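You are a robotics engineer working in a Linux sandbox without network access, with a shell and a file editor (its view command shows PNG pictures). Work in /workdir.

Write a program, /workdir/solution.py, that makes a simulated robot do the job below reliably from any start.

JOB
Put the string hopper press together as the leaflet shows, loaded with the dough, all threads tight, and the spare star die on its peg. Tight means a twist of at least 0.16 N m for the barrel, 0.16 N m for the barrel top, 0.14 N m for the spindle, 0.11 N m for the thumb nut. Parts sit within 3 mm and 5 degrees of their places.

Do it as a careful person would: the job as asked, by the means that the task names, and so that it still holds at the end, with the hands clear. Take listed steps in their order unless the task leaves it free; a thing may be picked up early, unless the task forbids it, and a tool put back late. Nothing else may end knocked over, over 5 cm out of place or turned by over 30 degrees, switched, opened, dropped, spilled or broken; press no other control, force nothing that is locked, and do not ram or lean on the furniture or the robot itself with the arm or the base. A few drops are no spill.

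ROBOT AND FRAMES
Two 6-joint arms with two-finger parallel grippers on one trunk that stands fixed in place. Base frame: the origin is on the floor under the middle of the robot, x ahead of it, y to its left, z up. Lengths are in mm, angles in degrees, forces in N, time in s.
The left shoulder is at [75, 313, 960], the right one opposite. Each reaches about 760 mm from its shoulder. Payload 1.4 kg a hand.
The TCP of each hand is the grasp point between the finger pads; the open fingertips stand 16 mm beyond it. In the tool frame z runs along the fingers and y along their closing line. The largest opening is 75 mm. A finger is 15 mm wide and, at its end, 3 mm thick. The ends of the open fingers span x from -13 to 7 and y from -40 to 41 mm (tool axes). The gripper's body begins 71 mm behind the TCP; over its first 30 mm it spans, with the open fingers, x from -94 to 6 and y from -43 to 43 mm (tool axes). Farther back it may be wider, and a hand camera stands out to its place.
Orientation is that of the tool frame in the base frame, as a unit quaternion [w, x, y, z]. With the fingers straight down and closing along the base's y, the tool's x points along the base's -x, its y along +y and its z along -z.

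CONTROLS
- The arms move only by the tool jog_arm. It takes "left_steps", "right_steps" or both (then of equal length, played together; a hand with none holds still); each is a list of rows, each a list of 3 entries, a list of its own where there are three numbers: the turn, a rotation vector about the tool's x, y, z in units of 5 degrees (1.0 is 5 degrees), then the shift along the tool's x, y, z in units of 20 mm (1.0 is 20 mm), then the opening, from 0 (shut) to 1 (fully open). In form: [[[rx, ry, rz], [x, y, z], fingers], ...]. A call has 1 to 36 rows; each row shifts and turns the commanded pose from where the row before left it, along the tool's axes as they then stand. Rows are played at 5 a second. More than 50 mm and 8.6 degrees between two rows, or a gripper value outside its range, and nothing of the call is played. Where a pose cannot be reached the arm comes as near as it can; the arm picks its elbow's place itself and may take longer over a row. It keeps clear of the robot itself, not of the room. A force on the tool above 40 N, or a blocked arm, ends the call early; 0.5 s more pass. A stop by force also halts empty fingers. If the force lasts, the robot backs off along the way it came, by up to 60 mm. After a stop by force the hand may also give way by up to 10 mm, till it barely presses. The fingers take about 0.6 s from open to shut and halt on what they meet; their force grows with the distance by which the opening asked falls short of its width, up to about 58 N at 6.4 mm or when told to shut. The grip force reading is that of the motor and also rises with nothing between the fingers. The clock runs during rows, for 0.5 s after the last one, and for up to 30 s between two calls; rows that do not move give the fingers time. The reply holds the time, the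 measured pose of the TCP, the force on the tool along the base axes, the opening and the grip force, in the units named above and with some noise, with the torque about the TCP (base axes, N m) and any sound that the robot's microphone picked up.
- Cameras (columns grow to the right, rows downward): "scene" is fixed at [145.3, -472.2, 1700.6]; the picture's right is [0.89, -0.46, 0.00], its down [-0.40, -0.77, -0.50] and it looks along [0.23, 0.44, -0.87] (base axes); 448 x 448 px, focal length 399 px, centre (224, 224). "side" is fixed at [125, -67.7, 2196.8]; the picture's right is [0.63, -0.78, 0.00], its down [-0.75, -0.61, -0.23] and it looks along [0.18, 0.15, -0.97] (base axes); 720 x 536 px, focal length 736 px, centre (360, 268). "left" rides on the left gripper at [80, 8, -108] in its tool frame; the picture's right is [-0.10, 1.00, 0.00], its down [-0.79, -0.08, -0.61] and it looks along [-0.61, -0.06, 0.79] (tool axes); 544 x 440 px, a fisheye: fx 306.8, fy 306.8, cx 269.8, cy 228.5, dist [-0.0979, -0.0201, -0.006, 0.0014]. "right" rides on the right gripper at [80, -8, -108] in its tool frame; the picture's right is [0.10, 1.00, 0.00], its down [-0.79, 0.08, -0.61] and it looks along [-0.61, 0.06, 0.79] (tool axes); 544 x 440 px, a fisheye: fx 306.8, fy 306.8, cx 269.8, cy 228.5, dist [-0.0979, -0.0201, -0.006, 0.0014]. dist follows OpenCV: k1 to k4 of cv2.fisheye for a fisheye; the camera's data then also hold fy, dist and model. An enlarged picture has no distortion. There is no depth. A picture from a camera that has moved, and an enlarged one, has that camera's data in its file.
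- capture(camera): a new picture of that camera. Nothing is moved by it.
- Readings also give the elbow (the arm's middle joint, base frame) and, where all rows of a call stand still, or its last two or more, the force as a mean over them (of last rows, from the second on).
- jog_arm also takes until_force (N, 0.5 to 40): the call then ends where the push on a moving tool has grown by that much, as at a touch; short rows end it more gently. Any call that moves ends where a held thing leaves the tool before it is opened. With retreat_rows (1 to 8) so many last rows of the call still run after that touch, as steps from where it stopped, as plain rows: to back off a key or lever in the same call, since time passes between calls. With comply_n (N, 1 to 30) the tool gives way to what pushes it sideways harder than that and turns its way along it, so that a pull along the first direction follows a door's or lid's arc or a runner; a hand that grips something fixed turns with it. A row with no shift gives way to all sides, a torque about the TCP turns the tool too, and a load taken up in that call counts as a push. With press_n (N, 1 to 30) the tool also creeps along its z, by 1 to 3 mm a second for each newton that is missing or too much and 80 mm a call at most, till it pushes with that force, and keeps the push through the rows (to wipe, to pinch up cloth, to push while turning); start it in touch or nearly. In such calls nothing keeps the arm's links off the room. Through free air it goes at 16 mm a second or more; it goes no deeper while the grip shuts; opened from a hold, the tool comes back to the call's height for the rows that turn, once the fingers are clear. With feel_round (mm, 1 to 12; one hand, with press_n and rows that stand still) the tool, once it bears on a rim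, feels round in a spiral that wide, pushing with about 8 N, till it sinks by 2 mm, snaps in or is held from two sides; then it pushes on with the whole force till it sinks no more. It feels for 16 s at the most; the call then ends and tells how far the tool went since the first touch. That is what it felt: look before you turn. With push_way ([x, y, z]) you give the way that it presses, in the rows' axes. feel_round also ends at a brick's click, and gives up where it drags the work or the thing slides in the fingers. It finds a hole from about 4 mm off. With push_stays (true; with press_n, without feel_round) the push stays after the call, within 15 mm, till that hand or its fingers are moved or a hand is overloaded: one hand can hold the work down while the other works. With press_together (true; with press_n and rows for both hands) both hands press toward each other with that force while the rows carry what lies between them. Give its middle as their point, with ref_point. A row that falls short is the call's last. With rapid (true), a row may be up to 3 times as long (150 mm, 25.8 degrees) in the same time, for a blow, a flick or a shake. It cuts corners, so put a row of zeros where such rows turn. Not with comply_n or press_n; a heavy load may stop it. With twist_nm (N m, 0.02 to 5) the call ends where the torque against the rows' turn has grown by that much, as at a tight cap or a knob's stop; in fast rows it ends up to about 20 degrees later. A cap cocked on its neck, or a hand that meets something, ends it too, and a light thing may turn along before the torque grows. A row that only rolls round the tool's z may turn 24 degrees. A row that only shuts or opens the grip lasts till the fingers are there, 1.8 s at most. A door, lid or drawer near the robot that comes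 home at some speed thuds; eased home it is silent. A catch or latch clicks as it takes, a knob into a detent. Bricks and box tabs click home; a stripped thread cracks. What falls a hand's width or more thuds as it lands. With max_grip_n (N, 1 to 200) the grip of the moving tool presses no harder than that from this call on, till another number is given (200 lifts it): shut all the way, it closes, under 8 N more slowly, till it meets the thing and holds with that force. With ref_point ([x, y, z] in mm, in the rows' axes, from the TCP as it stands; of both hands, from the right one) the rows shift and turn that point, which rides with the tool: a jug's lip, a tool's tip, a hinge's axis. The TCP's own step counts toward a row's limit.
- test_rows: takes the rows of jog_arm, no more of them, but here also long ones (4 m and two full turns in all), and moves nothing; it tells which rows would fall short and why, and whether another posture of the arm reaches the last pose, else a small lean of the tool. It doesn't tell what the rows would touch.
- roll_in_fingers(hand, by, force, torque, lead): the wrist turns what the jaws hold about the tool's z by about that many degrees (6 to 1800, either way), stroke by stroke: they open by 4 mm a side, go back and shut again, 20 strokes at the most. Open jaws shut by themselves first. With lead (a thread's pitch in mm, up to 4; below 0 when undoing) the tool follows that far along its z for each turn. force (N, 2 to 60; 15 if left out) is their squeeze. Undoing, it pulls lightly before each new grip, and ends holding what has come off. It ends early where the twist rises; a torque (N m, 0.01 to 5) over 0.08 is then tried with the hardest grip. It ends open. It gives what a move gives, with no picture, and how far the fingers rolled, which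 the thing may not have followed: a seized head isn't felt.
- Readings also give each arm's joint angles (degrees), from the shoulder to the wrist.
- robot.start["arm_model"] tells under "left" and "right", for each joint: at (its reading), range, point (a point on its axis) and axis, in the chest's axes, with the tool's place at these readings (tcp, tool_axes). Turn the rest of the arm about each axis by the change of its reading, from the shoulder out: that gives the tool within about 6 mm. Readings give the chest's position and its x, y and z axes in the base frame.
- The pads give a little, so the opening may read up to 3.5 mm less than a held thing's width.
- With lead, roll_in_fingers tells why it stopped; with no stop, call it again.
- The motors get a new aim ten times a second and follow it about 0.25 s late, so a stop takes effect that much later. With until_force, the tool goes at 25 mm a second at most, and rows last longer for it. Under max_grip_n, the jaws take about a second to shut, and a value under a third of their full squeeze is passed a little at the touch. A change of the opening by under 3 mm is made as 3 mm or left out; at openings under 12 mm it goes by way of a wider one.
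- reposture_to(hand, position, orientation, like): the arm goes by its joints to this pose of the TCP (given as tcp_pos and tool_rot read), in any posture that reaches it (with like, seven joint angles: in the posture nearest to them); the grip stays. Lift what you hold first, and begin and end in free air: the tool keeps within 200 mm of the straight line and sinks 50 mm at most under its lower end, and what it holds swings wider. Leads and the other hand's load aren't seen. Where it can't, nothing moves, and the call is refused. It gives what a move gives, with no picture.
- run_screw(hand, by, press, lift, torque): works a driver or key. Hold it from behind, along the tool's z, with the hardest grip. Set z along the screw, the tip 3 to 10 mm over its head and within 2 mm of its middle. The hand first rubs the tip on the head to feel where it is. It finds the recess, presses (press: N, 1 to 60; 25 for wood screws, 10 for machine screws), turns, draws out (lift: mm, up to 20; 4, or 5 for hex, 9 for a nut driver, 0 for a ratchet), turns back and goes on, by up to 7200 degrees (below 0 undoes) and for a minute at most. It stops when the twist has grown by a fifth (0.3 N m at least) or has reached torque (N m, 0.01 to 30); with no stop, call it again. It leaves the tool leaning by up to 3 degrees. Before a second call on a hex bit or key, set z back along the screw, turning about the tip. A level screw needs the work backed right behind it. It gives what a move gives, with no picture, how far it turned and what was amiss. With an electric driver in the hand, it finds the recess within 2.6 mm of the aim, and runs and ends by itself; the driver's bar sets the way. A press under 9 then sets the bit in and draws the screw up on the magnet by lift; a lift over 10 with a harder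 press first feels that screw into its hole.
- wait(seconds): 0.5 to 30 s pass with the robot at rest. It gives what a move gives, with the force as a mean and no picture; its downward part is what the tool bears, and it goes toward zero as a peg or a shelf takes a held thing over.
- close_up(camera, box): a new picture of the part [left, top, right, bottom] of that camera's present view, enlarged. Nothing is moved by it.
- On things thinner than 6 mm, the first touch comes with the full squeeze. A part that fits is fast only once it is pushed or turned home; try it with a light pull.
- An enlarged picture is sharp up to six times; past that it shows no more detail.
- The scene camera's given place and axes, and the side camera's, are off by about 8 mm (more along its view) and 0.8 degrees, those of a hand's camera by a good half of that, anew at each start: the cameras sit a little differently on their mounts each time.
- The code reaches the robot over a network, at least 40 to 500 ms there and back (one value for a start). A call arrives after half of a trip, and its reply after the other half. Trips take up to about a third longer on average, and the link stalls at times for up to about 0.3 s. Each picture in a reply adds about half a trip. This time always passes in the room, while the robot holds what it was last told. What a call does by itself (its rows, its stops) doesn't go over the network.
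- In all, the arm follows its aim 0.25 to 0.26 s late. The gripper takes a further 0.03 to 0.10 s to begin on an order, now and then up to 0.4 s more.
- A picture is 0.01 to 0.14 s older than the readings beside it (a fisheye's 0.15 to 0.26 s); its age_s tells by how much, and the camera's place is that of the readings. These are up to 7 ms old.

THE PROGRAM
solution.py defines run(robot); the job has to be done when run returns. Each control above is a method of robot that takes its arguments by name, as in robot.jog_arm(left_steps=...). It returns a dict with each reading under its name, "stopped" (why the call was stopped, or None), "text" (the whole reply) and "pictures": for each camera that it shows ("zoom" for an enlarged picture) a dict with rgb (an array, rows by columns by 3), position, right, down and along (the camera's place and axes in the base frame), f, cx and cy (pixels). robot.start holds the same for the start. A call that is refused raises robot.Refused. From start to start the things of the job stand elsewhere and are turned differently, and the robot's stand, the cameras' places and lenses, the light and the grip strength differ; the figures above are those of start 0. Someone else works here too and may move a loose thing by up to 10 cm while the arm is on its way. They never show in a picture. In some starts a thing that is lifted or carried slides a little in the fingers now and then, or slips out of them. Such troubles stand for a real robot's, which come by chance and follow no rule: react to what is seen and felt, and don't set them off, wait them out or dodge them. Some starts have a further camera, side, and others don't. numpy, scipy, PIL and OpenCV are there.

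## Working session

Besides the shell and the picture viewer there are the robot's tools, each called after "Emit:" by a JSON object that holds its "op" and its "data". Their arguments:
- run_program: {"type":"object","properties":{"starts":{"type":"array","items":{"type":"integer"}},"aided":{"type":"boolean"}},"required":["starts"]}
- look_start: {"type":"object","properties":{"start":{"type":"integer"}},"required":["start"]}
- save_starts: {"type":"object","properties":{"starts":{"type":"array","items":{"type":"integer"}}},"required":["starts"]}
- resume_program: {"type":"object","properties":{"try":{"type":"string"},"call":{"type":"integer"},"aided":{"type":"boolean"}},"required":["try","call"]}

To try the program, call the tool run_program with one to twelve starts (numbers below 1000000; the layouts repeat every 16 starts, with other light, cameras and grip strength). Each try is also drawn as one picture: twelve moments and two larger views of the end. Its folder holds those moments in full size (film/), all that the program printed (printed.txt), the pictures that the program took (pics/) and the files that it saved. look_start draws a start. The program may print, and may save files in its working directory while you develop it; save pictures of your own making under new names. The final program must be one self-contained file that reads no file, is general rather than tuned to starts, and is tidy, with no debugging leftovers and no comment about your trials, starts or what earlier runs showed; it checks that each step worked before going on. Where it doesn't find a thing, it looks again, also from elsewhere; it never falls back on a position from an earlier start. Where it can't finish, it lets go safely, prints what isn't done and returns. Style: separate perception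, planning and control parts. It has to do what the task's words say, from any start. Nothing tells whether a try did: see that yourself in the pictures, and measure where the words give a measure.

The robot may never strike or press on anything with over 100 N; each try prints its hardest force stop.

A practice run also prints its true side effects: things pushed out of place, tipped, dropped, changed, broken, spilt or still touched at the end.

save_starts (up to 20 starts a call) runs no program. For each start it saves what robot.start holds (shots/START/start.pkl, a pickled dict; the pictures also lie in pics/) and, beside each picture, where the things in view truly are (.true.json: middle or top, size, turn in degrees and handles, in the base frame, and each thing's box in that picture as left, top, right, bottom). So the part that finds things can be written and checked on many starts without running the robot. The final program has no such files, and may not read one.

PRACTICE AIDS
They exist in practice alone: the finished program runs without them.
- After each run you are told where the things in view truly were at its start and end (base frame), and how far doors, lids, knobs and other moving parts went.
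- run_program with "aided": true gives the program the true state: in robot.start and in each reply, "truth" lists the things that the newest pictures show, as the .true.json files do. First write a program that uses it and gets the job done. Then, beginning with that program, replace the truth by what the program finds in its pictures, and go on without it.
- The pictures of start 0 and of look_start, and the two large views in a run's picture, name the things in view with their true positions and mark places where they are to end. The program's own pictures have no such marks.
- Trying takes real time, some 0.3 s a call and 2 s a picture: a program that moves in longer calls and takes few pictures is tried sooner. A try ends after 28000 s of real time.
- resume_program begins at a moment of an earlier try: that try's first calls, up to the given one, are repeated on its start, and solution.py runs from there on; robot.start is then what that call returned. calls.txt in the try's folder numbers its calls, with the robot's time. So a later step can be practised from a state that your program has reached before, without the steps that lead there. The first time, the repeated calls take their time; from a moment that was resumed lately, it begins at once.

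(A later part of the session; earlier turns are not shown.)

View /tmp/m.jpg

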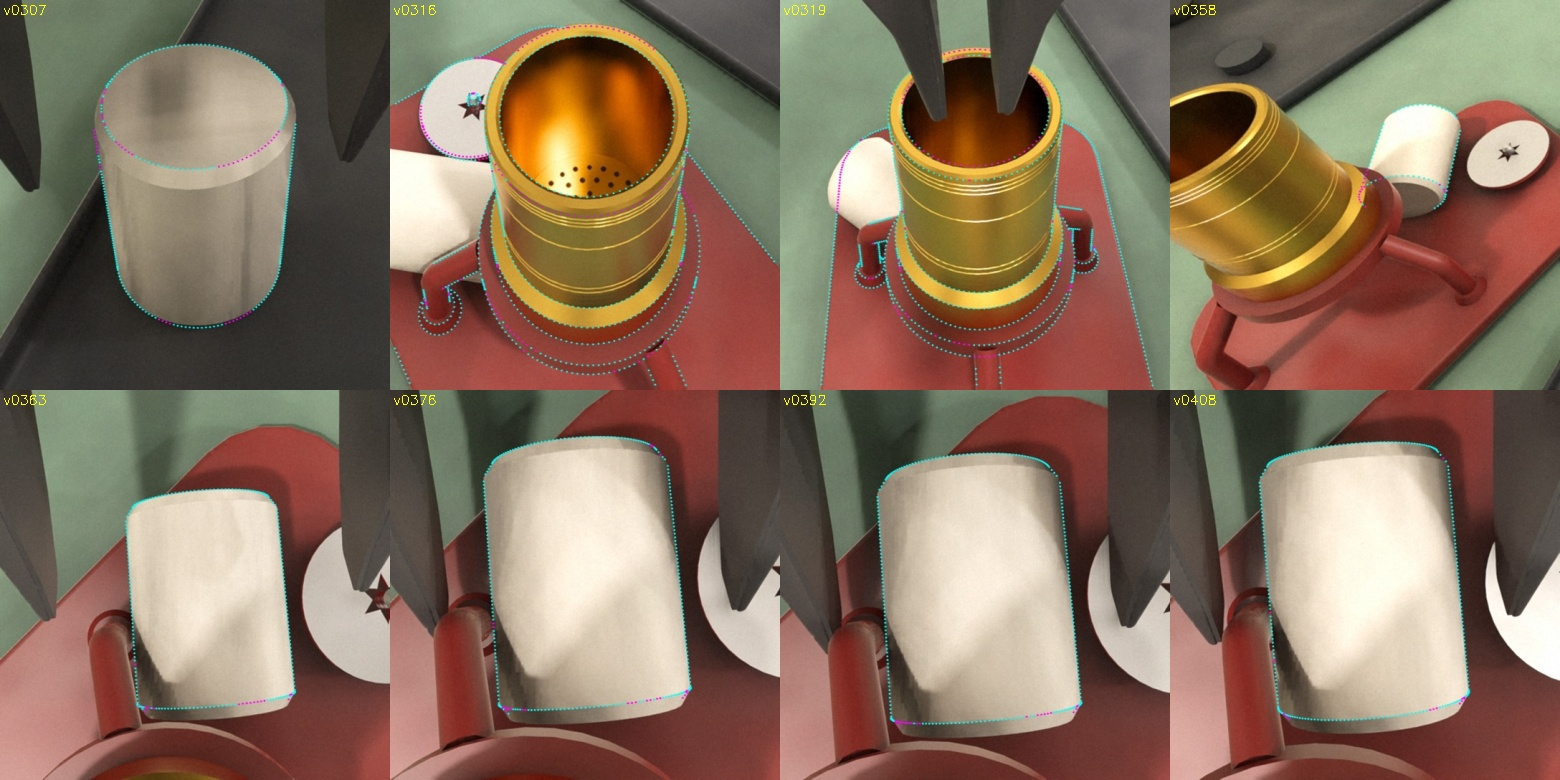

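```bash
cd /workdir; ls; wc -l src/*.py
```

```text
__pycache__
dev
pics
runs
shots
solution.py
src
start0
    25 src/00_head.py
   312 src/10_geometry.py
   214 src/20_models.py
    41 src/25_chain.py
   279 src/30_fit.py
   167 src/32_search.py
   103 src/34_reckon.py
   338 src/36_world.py
   458 src/40_plan.py
   317 src/50_arm.py
   659 src/60_job.py
  2913 total
```

```bash
cd /workdir; cat src/60_job.py
```

```text
# ======================================================================
# Control: the job
# ======================================================================

# Looks at the stand from which an arm learns its errors: distance, turn, tilt and roll.
LESSONS = ((290, 0, 10, 0), (250, 55, 5, 0), (330, 25, 30, 12), (250, -55, 5, 0),
           (330, -25, 30, -12), (220, 0, 20, 0))
# Places to look for parts from: ahead, aside of the stand's first place, and the hand's turn.
SURVEY_SPOTS = ((470, 265, 0), (370, 265, 0), (470, 200, 25), (520, 320, -25), (400, 60, 0))
# The tray on which each part is looked for first.
TRAYS = {kind: "left" if kind in (STAR_DIE, BRASS_DIE, DOUGH, TOP) else "right" for kind in PARTS}
# The loose parts that are in the way of the next one unless they lie in their seats.
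UNDERLIES = {BARREL: BRASS_DIE, TOP: PISTON, NUT: HANDLE}
# How a part is offered to a mouth, try after try: the hand's turn, and its shift along the line
# of sight, in which the camera judges worst.
PROBES = ((0, 0), (0, -1), (0, 1), (2, -1.8), (-2, 1.8), (6, 0), (-6, 0))
ATTEMPTS = 14
DRAG = 11.0             # about what it takes to slide the stand
SCREW_PUSH = 2.0
LAST_STRETCH = 45.0     # the end of a thread, which is turned in small steps
FIRM_TWIST = 1.8 * max(kind.tight for kind in PARTS)


class Job:
    """Does the leaflet's steps one by one, and checks each by sight or by feel."""

    def __init__(self, robot):
        self.robot = robot
        chest = pose(robot.start["chest position"])
        reckoner = Reckoner({side: Chain(robot.start["arm_model"][side], chest) for side in SIDES})
        self.arms = {side: Arm(robot, side, reckoner) for side in SIDES}
        self.world = World(reckoner)
        self.middle = 0.0       # the y of the stand as it was found, between the two trays
        self.berth = np.zeros(3)                # where the stand was after it was last slid
        self.parked = set()
        self.working = self.arms[SIDES[0]]      # the arm that has moved last

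    # Getting about

    def travel(self, arm, joints):
        """Takes the arm through free air to a posture."""
        if joints is None:
            raise Trouble("a pose is out of reach")
        self.parked.discard(arm)
        self.working = arm
        arm.relax()
        arm.follow(free_path(self.world, arm, joints))

    @staticmethod
    def slide(arm, goal, speed=12.0, whole=True):
        """Takes the hand straight to a pose."""
        arm.follow(straight_path(arm, goal, whole=whole), speed)

    def park(self, arm):
        yaw = 25 * np.sign(arm.foot[1])
        tip = arm.foot * (1, 1, 0) + 270 * heading(yaw) + UP * (self.world.table + 230)
        if arm not in self.parked:
            self.travel(arm, reach(arm, hand_pose(tip, yaw, 10)))
            self.parked.add(arm)

    def make_room(self, arm):
        """Takes the other arm out of this one's way."""
        for other in self.arms.values():
            if other is not arm:
                self.park(other)

    def nearer_arm(self):
        return min(self.arms.values(), key=lambda arm: norm(arm.foot - self.world.stand[:3, 3]))

    def back_out(self, arm, distance=30.0):
        """Draws the open hand back along its fingers."""
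        self.slide(arm, backed(arm.tool, distance), whole=False)

    # Getting to know the table

    def spot_stand(self):
        """Finds the stand roughly, in the pictures at hand or else from new places."""
        world, pictures = self.world, self.robot.start["pictures"]
        frame = world.find_stand(
            *(View(picture) for name, picture in pictures.items() if name not in SIDES),
            *(arm.place_view(View(pictures[side])) for side, arm in self.arms.items()))
        for arm in self.arms.values():
            if frame is None:
                self.travel(arm, vantage(world, arm, np.array([480, 0, world.table]), 400))
                frame = world.find_stand(arm.look())
                self.park(arm)
        if frame is None:
            raise Trouble("the stand is not to be seen")
        world.reckoner.put_stand(frame)

    def see_press(self, arm, points, doubted=None, slide=4.0):
        """Looks at the press and corrects the hand's pose by it, searching for it if need be."""
        world = self.world
        if arm.held and not arm.feels():
            raise Trouble(f"the {arm.held.name} has slipped out of the fingers")
        view = arm.look(points if not arm.held else np.vstack([points, *arm.load().hulls()]))
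        if arm.held and not fit_hold(arm, view, [world.press()]):
            raise Trouble(f"the {arm.held.name} is not to be seen in the hand")
        if world.fix_hand(arm, view, doubted, slide):
            return view
        view = arm.look() if view.dist is None else view
        if world.fix_hand(arm, view, doubted, slide, world.find_stand(view)):
            return view
        raise Trouble("the stand is not to be seen")

    def learn_arm(self, arm):
        """Looks at the stand from several sides, which shows the arm's and the camera's errors."""
        world, mounted, learnt = self.world, False, 0
        fingers = np.vstack([finger_cut(i, FULL_GAP, side) for i in (0, 1) for side in (-1, 1)])
        arm.asked_gap = FULL_GAP
        self.make_room(arm)
        for distance, *stance in LESSONS:
            with suppress(Trouble):
                plate = apply(world.stand, (PLATE[0], 0, 30))
                self.travel(arm, vantage(world, arm, plate, distance, *stance))
                mounted = mounted or fit_camera_mount(arm, arm.look(apply(arm.tool, 1.2 * fingers)))
                if mounted and not learnt:
                    view = arm.look()
                    world.fix_hand(arm, view, slide=20, guess=world.find_stand(view))
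                if mounted:
                    corners = np.vstack(world.press().hulls())
                    self.see_press(arm, corners, slide=8 if learnt > 2 else 20)
                    learnt += 1
        if learnt < 3:
            raise Trouble(f"the {arm.side} arm could not be measured")

    def survey(self, arm, kinds, upset=None):
        """Looks over the table from one place after another till these parts are found.

        Doubtful sightings are enlarged, as are those of a part that may have fallen over.
        """
        world, side = self.world, np.sign(arm.foot[1])
        arm.asked_gap = FULL_GAP
        for x, y, turn in SURVEY_SPOTS:
            point = np.array([x, self.middle + side * y, world.table])
            joints = vantage(world, arm, point, 370, side * turn, tilt=5, below=24)
            if joints is None:
                continue
            self.travel(arm, joints)
            view = arm.look()
            world.map_bare_table(view)
            world.find_parts(view, upset)
            for kind in kinds:
                if kind in world.loose and (kind is upset or not world.knows(kind)):
                    points = around(apply(world.loose[kind], UP * kind.height / 2),
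                                    max(kind.radius, kind.height / 2) + 20)
                    if view.shows(points).all() and arm.frame(points):
                        world.examine(arm.look(points), kind, upset)
            if all(map(world.knows, kinds)):
                return

    def look_before_stand(self, arm):
        """Looks where the table is bare between the stand and the robot."""
        world = self.world
        self.make_room(arm)
        self.travel(arm, vantage(world, arm, world.stand[:3, 3] - (110, 0, 0), 370, 0, 0, 0, 20))
        world.map_bare_table(arm.look())

    def look_round(self, arm):
        self.look_before_stand(arm)
        self.survey(arm, [kind for kind in PARTS if TRAYS[kind] == arm.side])

    def prepare(self):
        self.persist("to find the stand", self.spot_stand)
        for arm in reversed(self.arms.values()):
            self.persist(f"to measure the {arm.side} arm", self.learn_arm, arm)
        self.middle = self.world.stand[1, 3]
        for arm in self.arms.values():
            self.persist("to find the parts", self.look_round, arm)

    def hover_over_ring(self, arm):
        """Brings the open hand over the stand's ring. Returns its bearing and its tilt."""
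        world = self.world
        for _ in range(3):
            tip = apply(world.stand, UP * STAND.grip.height)
            yaws = rate_yaws(arm, tip)
            _, yaw, tilt = min(((*best_yaw(world, arm, tip, yaws, tilt, FULL_GAP, 35), tilt)
                                for tilt in range(10, 50, 5)), key=lambda item: item[0])
            if yaw is None:
                raise Trouble("the stand cannot be reached")
            self.travel(arm, reach(arm, hand_pose(tip + UP * 30, yaw, tilt)))
            self.see_press(arm, around(tip, 70))
            if norm(apply(world.stand, UP * STAND.grip.height) - tip) < 10:
                return yaw, tilt
        raise Trouble("the stand is not where it was")

    def drag_stand(self):
        """Takes the stand by its ring and slides it over the table."""
        world, arm = self.world, self.nearer_arm()
        arm.asked_gap = FULL_GAP
        self.make_room(arm)
        yaw, tilt = self.hover_over_ring(arm)
        shift = plan_drag(world, self.arms)
        if shift is None:
            return
        # The fingers reach round the ring a little, so that the pull wedges it between them.
        behind = -8 * heading(yaw) * (heading(yaw) @ unit(shift))
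        goal = hand_pose(apply(world.stand, UP * STAND.grip.height) + behind, yaw, tilt)
        self.slide(arm, shifted(goal, UP * 6))
        arm.settle(goal, FINGERTIP, across=2, height=1.5)
        if arm.close(STAND.grip):
            grasp = inverse(arm.tool) @ world.stand
            path = straight_path(arm, shifted(arm.tool, shift), 18, whole=False)
            arm.pull(path, DRAG * unit(shift))
            world.reckoner.put_stand(arm.tool @ grasp)
        arm.set_gap(FULL_GAP)
        self.back_out(arm, 40)
        self.see_press(arm, around(apply(world.stand, UP * 40), 90), slide=8)

    def draw_stand_near(self):
        """Slides the stand toward the robot, where both hands can work on it from above."""
        with suppress(Trouble):
            for _ in range(4):
                if plan_drag(self.world, self.arms) is not None:
                    self.persist("to slide the stand", self.drag_stand)
        self.berth = self.world.stand[:3, 3]

    def has_strayed(self):
        """Whether the stand has been moved away while it can still be taken by its ring."""
        ring = self.world.stand[:3, 3]
        farther = max(norm(ring - arm.foot) - norm(self.berth - arm.foot)
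                      for arm in self.arms.values())
        return farther > 30 and BARREL not in self.world.fitted

    def fetch_stand_back(self):
        self.put_back(self.working)
        with suppress(Trouble):
            self.look_before_stand(self.nearer_arm())
        self.draw_stand_near()

    # Taking a part

    def see_part(self, arm, kind, *slides):
        """Finds a loose part exactly, if it lies within one of these distances of where it was."""
        world, before = self.world, self.world.loose[kind]
        points = np.vstack(Group(kind.shapes, before).hulls())
        for slide in slides:
            view = arm.look(np.vstack([points + slide + 3, points - slide - 3]))
            if world.fix_part(view, kind, slide):
                if norm((world.loose[kind] - before)[:2, 3]) > 25:
                    raise Trouble(f"the {kind.name} is not where it was")
                if has_fallen(world.loose[kind]) != has_fallen(before):
                    raise Trouble(f"the {kind.name} lies the other way up")
                return
        world.rethink(view, kind)
        raise Trouble(f"the {kind.name} is not as it was")

    def locate(self, kind):
        """Searches the table for a part, however it lies, on its own tray first."""
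        for arm in sorted(self.arms.values(), key=lambda arm: arm.side != TRAYS[kind]):
            if not self.world.knows(kind):
                self.make_room(arm)
                self.survey(arm, [kind], kind)
        if kind not in self.world.loose:
            self.world.refuted.clear()
            if kind in self.world.homes:
                self.world.suppose_seated(kind)
            raise Trouble(f"the {kind.name} is not to be seen")

    def take(self, kind, grasp):
        """Picks a part up."""
        world, arm, grip = self.world, grasp.arm, grasp.grip
        hover = hover_height(kind, grip)

        def goal(above=0.0):
            tool = grasp_pose(kind, world.loose[kind], grip, grasp.yaw, grasp.tilt)
            return shifted(tool, UP * above)

        world.tried.append((apply(goal(), FINGERTIP), grasp.yaw))
        self.make_room(arm)
        arm.asked_gap = grip.opening
        self.travel(arm, reach(arm, goal(hover)))
        self.see_part(arm, kind, 10, 40)
        arm.settle(goal(hover), FINGERTIP, across=3, height=8, lean=3)
        world.misses += 1
        self.slide(arm, goal(1.0))
        for _ in range(3):
            arm.settle(goal(), FINGERTIP, across=1.3, height=grip.leeway, rounds=8)
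            self.see_part(arm, kind, 3)
            miss = arm.miss(goal(), FINGERTIP)
            if miss[2] < -12:
                raise Trouble(f"the fingers do not get down beside the {kind.name}")
            if norm(miss[:2]) < 2.0 and abs(miss[2]) < grip.leeway + 0.5:
                break
        if not arm.close(grip):
            raise Trouble(f"the fingers did not close on the {kind.name}")
        if arm.gap < grip.dented:
            print(f"The fingers closed too far and may have dented the {kind.name}.")
        frame = world.remove(kind)
        arm.take_hold(kind, frame)
        arm.source = grasp.release or (footing(kind, frame), hand_yaw(arm.tool),
                                       grasp.tilt if has_fallen(frame) else None)
        self.slide(arm, shifted(arm.tool, UP * (35 if kind.holder else 18)), whole=False)

    def put_back(self, arm):
        """Sets the held part down on the table."""
        if not arm.held:
            return
        kind, goal = arm.held, resting_pose(arm, *arm.source)
        rise = UP * min(hover_height(kind, arm.grip), 35)
        if reach(arm, shifted(goal, rise)) is None:
            goal = arm.taken_at
        standing = not has_fallen(goal @ arm.hold)
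        self.travel(arm, reach(arm, shifted(goal, rise), margin=1))
        for level in (26, 1) if kind.holder and standing else (6, 1):
            self.slide(arm, shifted(goal, UP * level), speed=6)
            arm.settle(shifted(goal, UP * level), arm.hold[:3, 3], across=0.8, rounds=8)
        if arm.source[2] is None:
            self.world.restore(kind, righted(goal @ arm.hold))
        self.let_go(arm)

    def let_go(self, arm):
        arm.held = None
        arm.set_gap(arm.grip.width + 10)
        self.back_out(arm)

    # Bringing it to its seat

    def over_seat(self, kind, level):
< truncated lines 322-342 >
...m(self.over_seat(kind, kind.mouth + RISE) - point) < 8:
                world.tried.append((point, yaw))
                return yaw
        raise Trouble(f"the {kind.name} cannot be brought to its place")

    def line_up(self, arm, yaw, mouth, ahead=0.0, above=4.0, falling=False):
        """Holds the part so that sinking, or falling, takes it to a mouth. Tells if it is so."""
        kind = arm.held

        def goal(level):
            way = -UP if falling else arm.sinking(arm.hold[:3, 3])[0]
            point = self.over_seat(kind, mouth) + ahead * heading(yaw)
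            return carrying_pose(arm, point - way * (level - mouth), yaw)

        if abs(self.level(arm) - mouth - above) > 3:
            self.slide(arm, goal(mouth + above + 1))
        for _ in range(5):
            arm.settle(goal(mouth + above), arm.hold[:3, 3], across=2.5, height=1.8, rounds=6)
            level = max(self.level(arm), mouth + 1)
            arm.settle(goal(level), arm.hold[:3, 3], 0.75 * kind.play, 3, 3, rounds=8)
            self.see_press(arm, around(self.over_seat(kind, mouth), 50), slide=0)
            miss = arm.miss(goal(self.level(arm)), arm.hold[:3, 3])
            if norm(miss[:2]) < kind.play or (self.level(arm) < mouth - 1 and not falling):
                return True
        return False

    def enter(self, arm, yaw, mouth, depth):
        """Lowers the part by some depth into or over a mouth, again and again till it goes."""
        kind = arm.held
        for turn, ahead in PROBES:
            self.line_up(arm, yaw + turn, mouth, ahead)
            check(arm.sink(self.level(arm) - mouth + depth + 1.5))
            self.see_press(arm, around(self.over_seat(kind, mouth), 50), slide=0)
            if self.level(arm) < mouth - 0.45 * depth:
                return
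            check(arm.sink(-4))
        raise Trouble(f"the {kind.name} does not go in")

    def put_in(self, arm, yaw):
        """Takes the part from over its mouth down to where it is let go or its thread begins."""
        kind = arm.held
        if kind is BRASS_DIE:
            # The fingers cannot follow it into its recess, so it falls the last little way.
            over_tips = (arm.load().position - apply(arm.tool, FINGERTIP))[2]
            if not self.line_up(arm, yaw, kind.mouth + max(over_tips, 0), 0, 2.5, falling=True):
                raise Trouble(f"the {kind.name} does not come to rest over its recess")
            return
        self.enter(arm, yaw, kind.mouth, min(kind.mouth - kind.release, 6))
        if kind is HANDLE:
            self.enter(arm, yaw, SQUARE_MOUTH, SQUARE_MOUTH - kind.release)
        elif self.level(arm) > kind.release + 2.5:
            point = self.over_seat(kind, kind.release)
            self.slide(arm, carrying_pose(arm, point, hand_yaw(arm.tool)), speed=6)

    def place(self, arm):
        """Puts the held part in, starts its thread if it has one, and lets go."""
        self.put_in(arm, self.bring(arm))
        self.count_in(arm, self.start_thread(arm) if arm.held.pitch else 0.0)
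        self.let_go(arm)

    def count_in(self, arm, advance=0.0):
        """Counts the held part as in its seat, or as this far down its thread."""
        kind = arm.held
        level = kind.release - advance if kind.pitch else kind.seat[2]
        facing = yaw_of(inverse(self.world.stand) @ arm.load().pose)
        self.world.fitted[kind] = upright(*kind.seat[:2], level, facing)

    def confirm(self, arm, kind, turns=(None, 30, -30)):
        """Looks whether a part lies in its seat: from where the hand is, then from other sides."""
        world, point, places = self.world, self.over_seat(kind, kind.release), []
        for turn in turns:
            with suppress(Trouble):
                if turn is not None:
                    self.travel(arm, vantage(world, arm, point, 240, turn, below=6))
                view = self.see_press(arm, around(point, 60), kind)
                place, seated = world.find_in_seat(view, kind)
                if seated:
                    return
                places.append(place)
        if not places:
            raise Trouble("the press is not to be seen")
        world.unseat(kind, next((place for place in places if place is not None), None))
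        raise Trouble(f"the {kind.name} is not in its seat")

    def nudge_die(self):
        """Pushes the brass die, which lies askew on the ring, home by closing the hand over it."""
        world = self.world
        arm, yaw, tilt = plan_nudge(world, self.arms.values(), bearing(world.off_seat(BRASS_DIE)))

        def over_ring(above):
            return hand_pose(self.over_seat(BRASS_DIE, RING_TOP + above + tilt / 15), yaw, tilt)

        self.make_room(arm)
        arm.asked_gap = FULL_GAP
        self.travel(arm, reach(arm, over_ring(30)))
        for above in (8, 2.5, 1.5):
            self.see_press(arm, around(self.over_seat(BRASS_DIE, 60), 70))
            self.slide(arm, over_ring(above))
            arm.settle(over_ring(above), FINGERTIP, across=1, height=0.8, rounds=8)
        arm.set_gap(BRASS_DIE.grip.width - 3, 8)
        arm.set_gap(FULL_GAP)
        self.back_out(arm)
        world.suppose_seated(BRASS_DIE)

    # Threads

    def turn(self, arm, aim, angle, pitch=0.0, push=0.0, **options):
        """Turns the hand about the press's axis, from the pose it aims at, along a thread.

        Returns the new aim and the angle that was turned, which is less after a stop.
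        """
        def screwed(by):
            return shifted(turned(aim, UP * by, self.world.stand[:3, 3]), UP * by * pitch / 360)

        angles = np.linspace(0, angle, 2 + int(abs(angle) / 8))
        if arm.swing([screwed(by) for by in angles], push, **options):
            angle = angle / 2 + wrap(hand_yaw(arm.tool) - hand_yaw(aim) - angle / 2)
        return screwed(angle), angle

    def start_thread(self, arm):
        """Gives the held part its first stroke. Returns how far down that takes it."""
        kind = arm.held
        aim = carrying_pose(arm, self.over_seat(kind, kind.release), hand_yaw(arm.tool))
        stroke = max(stroke_range(self.world, arm, aim)[0], -LONGEST_STROKE)
        angle = self.turn(arm, aim, stroke, kind.pitch, SCREW_PUSH, twist_nm=0.15)[1]
        if not arm.feels() or angle > 0.5 * stroke:
            raise Trouble(f"the {kind.name} does not take its thread")
        arm.relax()
        return -angle * kind.pitch / 360

    def grip_point(self, kind):
        return apply(self.world.stand @ self.world.fitted[kind], UP * kind.twirl.height)

    def see_thread(self, arm, kind):
        view = self.see_press(arm, around(self.grip_point(kind) - UP * 20, 60), kind)
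        if not self.world.fix_height(view, kind):
            raise Trouble(f"the {kind.name} is not to be seen on its thread")

    def wind(self, arm, kind, yaw, tilt):
        """Turns the open hand round a part on its thread to a bearing."""
        tip = self.grip_point(kind) + UP * 3 * (kind is NUT)
        now = hand_yaw(arm.tool), hand_tilt(arm.tool)
        straight = outward(arm, tip)
        change = np.array([wrap(yaw - straight) - wrap(now[0] - straight), tilt - now[1]])
        shares = np.linspace(0, 1, 2 + int(norm(change) / 8))
        check(arm.swing([hand_pose(tip, *(now + share * change)) for share in shares]))

    def grip_anew(self, arm, kind, yaw, tilt, look):
        """Winds the open hand back and grips a part on its thread."""
        arm.relax()
        self.wind(arm, kind, yaw, tilt)
        if look:
            self.see_thread(arm, kind)
        arm.settle(hand_pose(self.grip_point(kind), yaw, tilt), FINGERTIP, across=2.5,
                   height=kind.twirl.leeway + 1, lean=3, rounds=4)
        if not arm.close(kind.twirl):
            raise Trouble(f"the fingers did not close on the {kind.name}")

    def tighten(self, arm, kind, stroke, idle):
        """Turns on in small steps till the twist is firm, or as firm as grip and stand allow.

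        idle is what the twist reads in free turning. Tells if the part is tight.
        """
        aim, twists = arm.tool, [0.0]
        while stroke < 0:
            aim, angle = self.turn(arm, aim, -4 if twists[-1] < 0.06 else -2, kind.pitch)
            stroke -= min(angle, -1)
            twists.append(arm.twist - idle)
            reached = np.convolve(twists, (0.5, 0.5), "valid")
            yielding = len(reached) > 8 and reached[-6:].max() < reached[:-6].max() + 0.02
            if reached[-1] > FIRM_TWIST or (yielding and reached.max() > 1.3 * kind.tight):
                self.turn(arm, aim, 1.5, kind.pitch)
                return True
        return False

    def run_down(self, arm, kind, running, tightening):
        """Turns a part down its thread stroke by stroke, and tightens it.

        Each of the two kinds of stroke has a tilt and two end bearings. The tightening begins
        where the part is nearly home, or where the strokes stall.
        """
        frame, idle, stalls = self.world.fitted[kind], [], 0
        for count in range(60):
            left = (frame[2, 3] - kind.seat[2]) * 360 / kind.pitch - LAST_STRETCH
            loose = left > 10 and stalls < 2
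            tilt, low, high = running if loose else tightening
            if not loose:
                high = min(high, (low + high) / 2 + 40)
            self.grip_anew(arm, kind, high, tilt, look=count % 4 == 3)
            if loose:
                stroke = max(low - high, -left)
                angle = self.turn(arm, arm.tool, stroke, kind.pitch, twist_nm=0.15)[1]
                frame[2, 3] += angle * kind.pitch / 360
                tight, stalls = False, 0 if angle == stroke else stalls + 1
                if not stalls:
                    idle.append(arm.twist)
            else:
                tight, stalls = self.tighten(arm, kind, low - high, np.median(idle or [0.08])), 0
            arm.set_gap(kind.twirl.width + 14)
            if tight:
                frame[2, 3] = kind.seat[2]
                return
        raise Trouble(f"the {kind.name} does not get tight")

    def screw_home(self, kind):
        """Screws a part that has taken its thread home with the nearer arm."""
        world, arm, hover = self.world, self.nearer_arm(), hover_height(kind, kind.twirl)
        running, tightening = (plan_strokes(world, arm, self.grip_point(kind), wanted, hover)
                               for wanted in (180, 60))
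        stance = outward(arm, self.grip_point(kind)), running[0]
        self.make_room(arm)
        arm.asked_gap = kind.twirl.opening
        self.travel(arm, reach(arm, backed(hand_pose(self.grip_point(kind), *stance), hover)))
        self.see_thread(arm, kind)
        self.slide(arm, hand_pose(self.grip_point(kind) + UP * 2, *stance))
        self.run_down(arm, kind, running, tightening)
        self.wind(arm, kind, *stance)
        self.back_out(arm, 20)
        self.confirm(arm, kind)
        if kind is SPINDLE:
            world.fix_square(arm.look(around(self.over_seat(kind, HANDLE.seat[2]), 25)))
        with suppress(Trouble):
            self.back_out(arm, hover - 15)

    # The job as a whole

    def step_back(self, arm):
        """Brings the hand into free air after a mishap. A part that is still held stays so."""
        if arm in self.parked:
            return
        arm.relax()
        if arm.held and not arm.feels():
            if norm((arm.load().position - self.over_seat(arm.held, 0))[:2]) < 15:
                self.count_in(arm)      # it may have fallen in, which the next attempt checks
            arm.held = None
        with suppress(Trouble):
            if arm.held:
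                arm.mishaps += 1
                rise = np.clip(arm.held.mouth + 10 - self.level(arm), 5, 50)
                self.slide(arm, shifted(arm.tool, UP * rise), whole=False)
            else:
                arm.set_gap(max(arm.asked_gap, arm.gap + 10))
                self.back_out(arm)

    def persist(self, aim, step, *arguments):
        """Does a step, and after a mishap does it again."""
        for attempt in range(1, ATTEMPTS + 1):
            try:
                return step(*arguments)
            except (Trouble, self.robot.Refused, *MISREADINGS) as trouble:
                print(f"Attempt {attempt} {aim} failed: {trouble}.")
                self.step_back(self.working)
        raise Trouble(f"it was not possible {aim}")

    def get_hold_of(self, kind):
        """Returns the arm that holds a part. One that lies badly is first set down anew."""
        world = self.world
        for _ in range(5):
            if self.working.held:
                return self.working
            if kind not in world.loose:
                self.locate(kind)
            grasp = plan_taking(world, self.arms.values(), kind)
            if grasp is None:
                world.refute(kind)
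                raise Trouble(f"the {kind.name} is out of reach where it seems to be")
            self.take(kind, grasp)
            if grasp.release:
                self.put_back(grasp.arm)
        raise Trouble(f"the {kind.name} does not stay upright")

    def fit(self, kind):
        """Fits one part, going on from wherever a mishap has left it.

        If it has twice failed to go in, it is set down and the part under it is checked again.
        """
        world, under = self.world, UNDERLIES.get(kind)
        if self.working.held and self.working.mishaps > 1:
            self.put_back(self.working)
            if under in world.fitted:
                self.confirm(self.working, under, (0, 30, -30))
        if under and under not in world.fitted:
            self.fit(under)
        if self.has_strayed():
            self.fetch_stand_back()
        if kind is BRASS_DIE and kind in world.loose and norm(world.off_seat(kind)) < 12:
            self.nudge_die()
        placed = kind in world.fitted
        if not placed:
            self.place(self.get_hold_of(kind))
        if placed or not kind.pitch:
            self.confirm(self.working, kind)
        if kind.pitch:
            self.screw_home(kind)

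    def withdraw(self):
        """Sets down what is still held, and takes the hands clear."""
        for arm in (self.working, *self.arms.values()):
            with suppress(Trouble):
                self.persist("to set a part down", self.put_back, arm)
            with suppress(Trouble):
                self.persist("to take a hand clear", self.park, arm)


def run(robot):
    """Does the job, or as much of it as can be done."""
    job, open_parts = Job(robot), list(PARTS)
    try:
        job.prepare()
        job.draw_stand_near()
        while open_parts:
            job.world.tried.clear()
            job.persist(f"to fit the {open_parts[0].name}", job.fit, open_parts[0])
            del open_parts[0]
        print("The press is together, and the star die is on its peg.")
    except Trouble as trouble:
        print(f"Stopped: {trouble}. Not done:", ", ".join(kind.name for kind in open_parts))
    job.withdraw()
```

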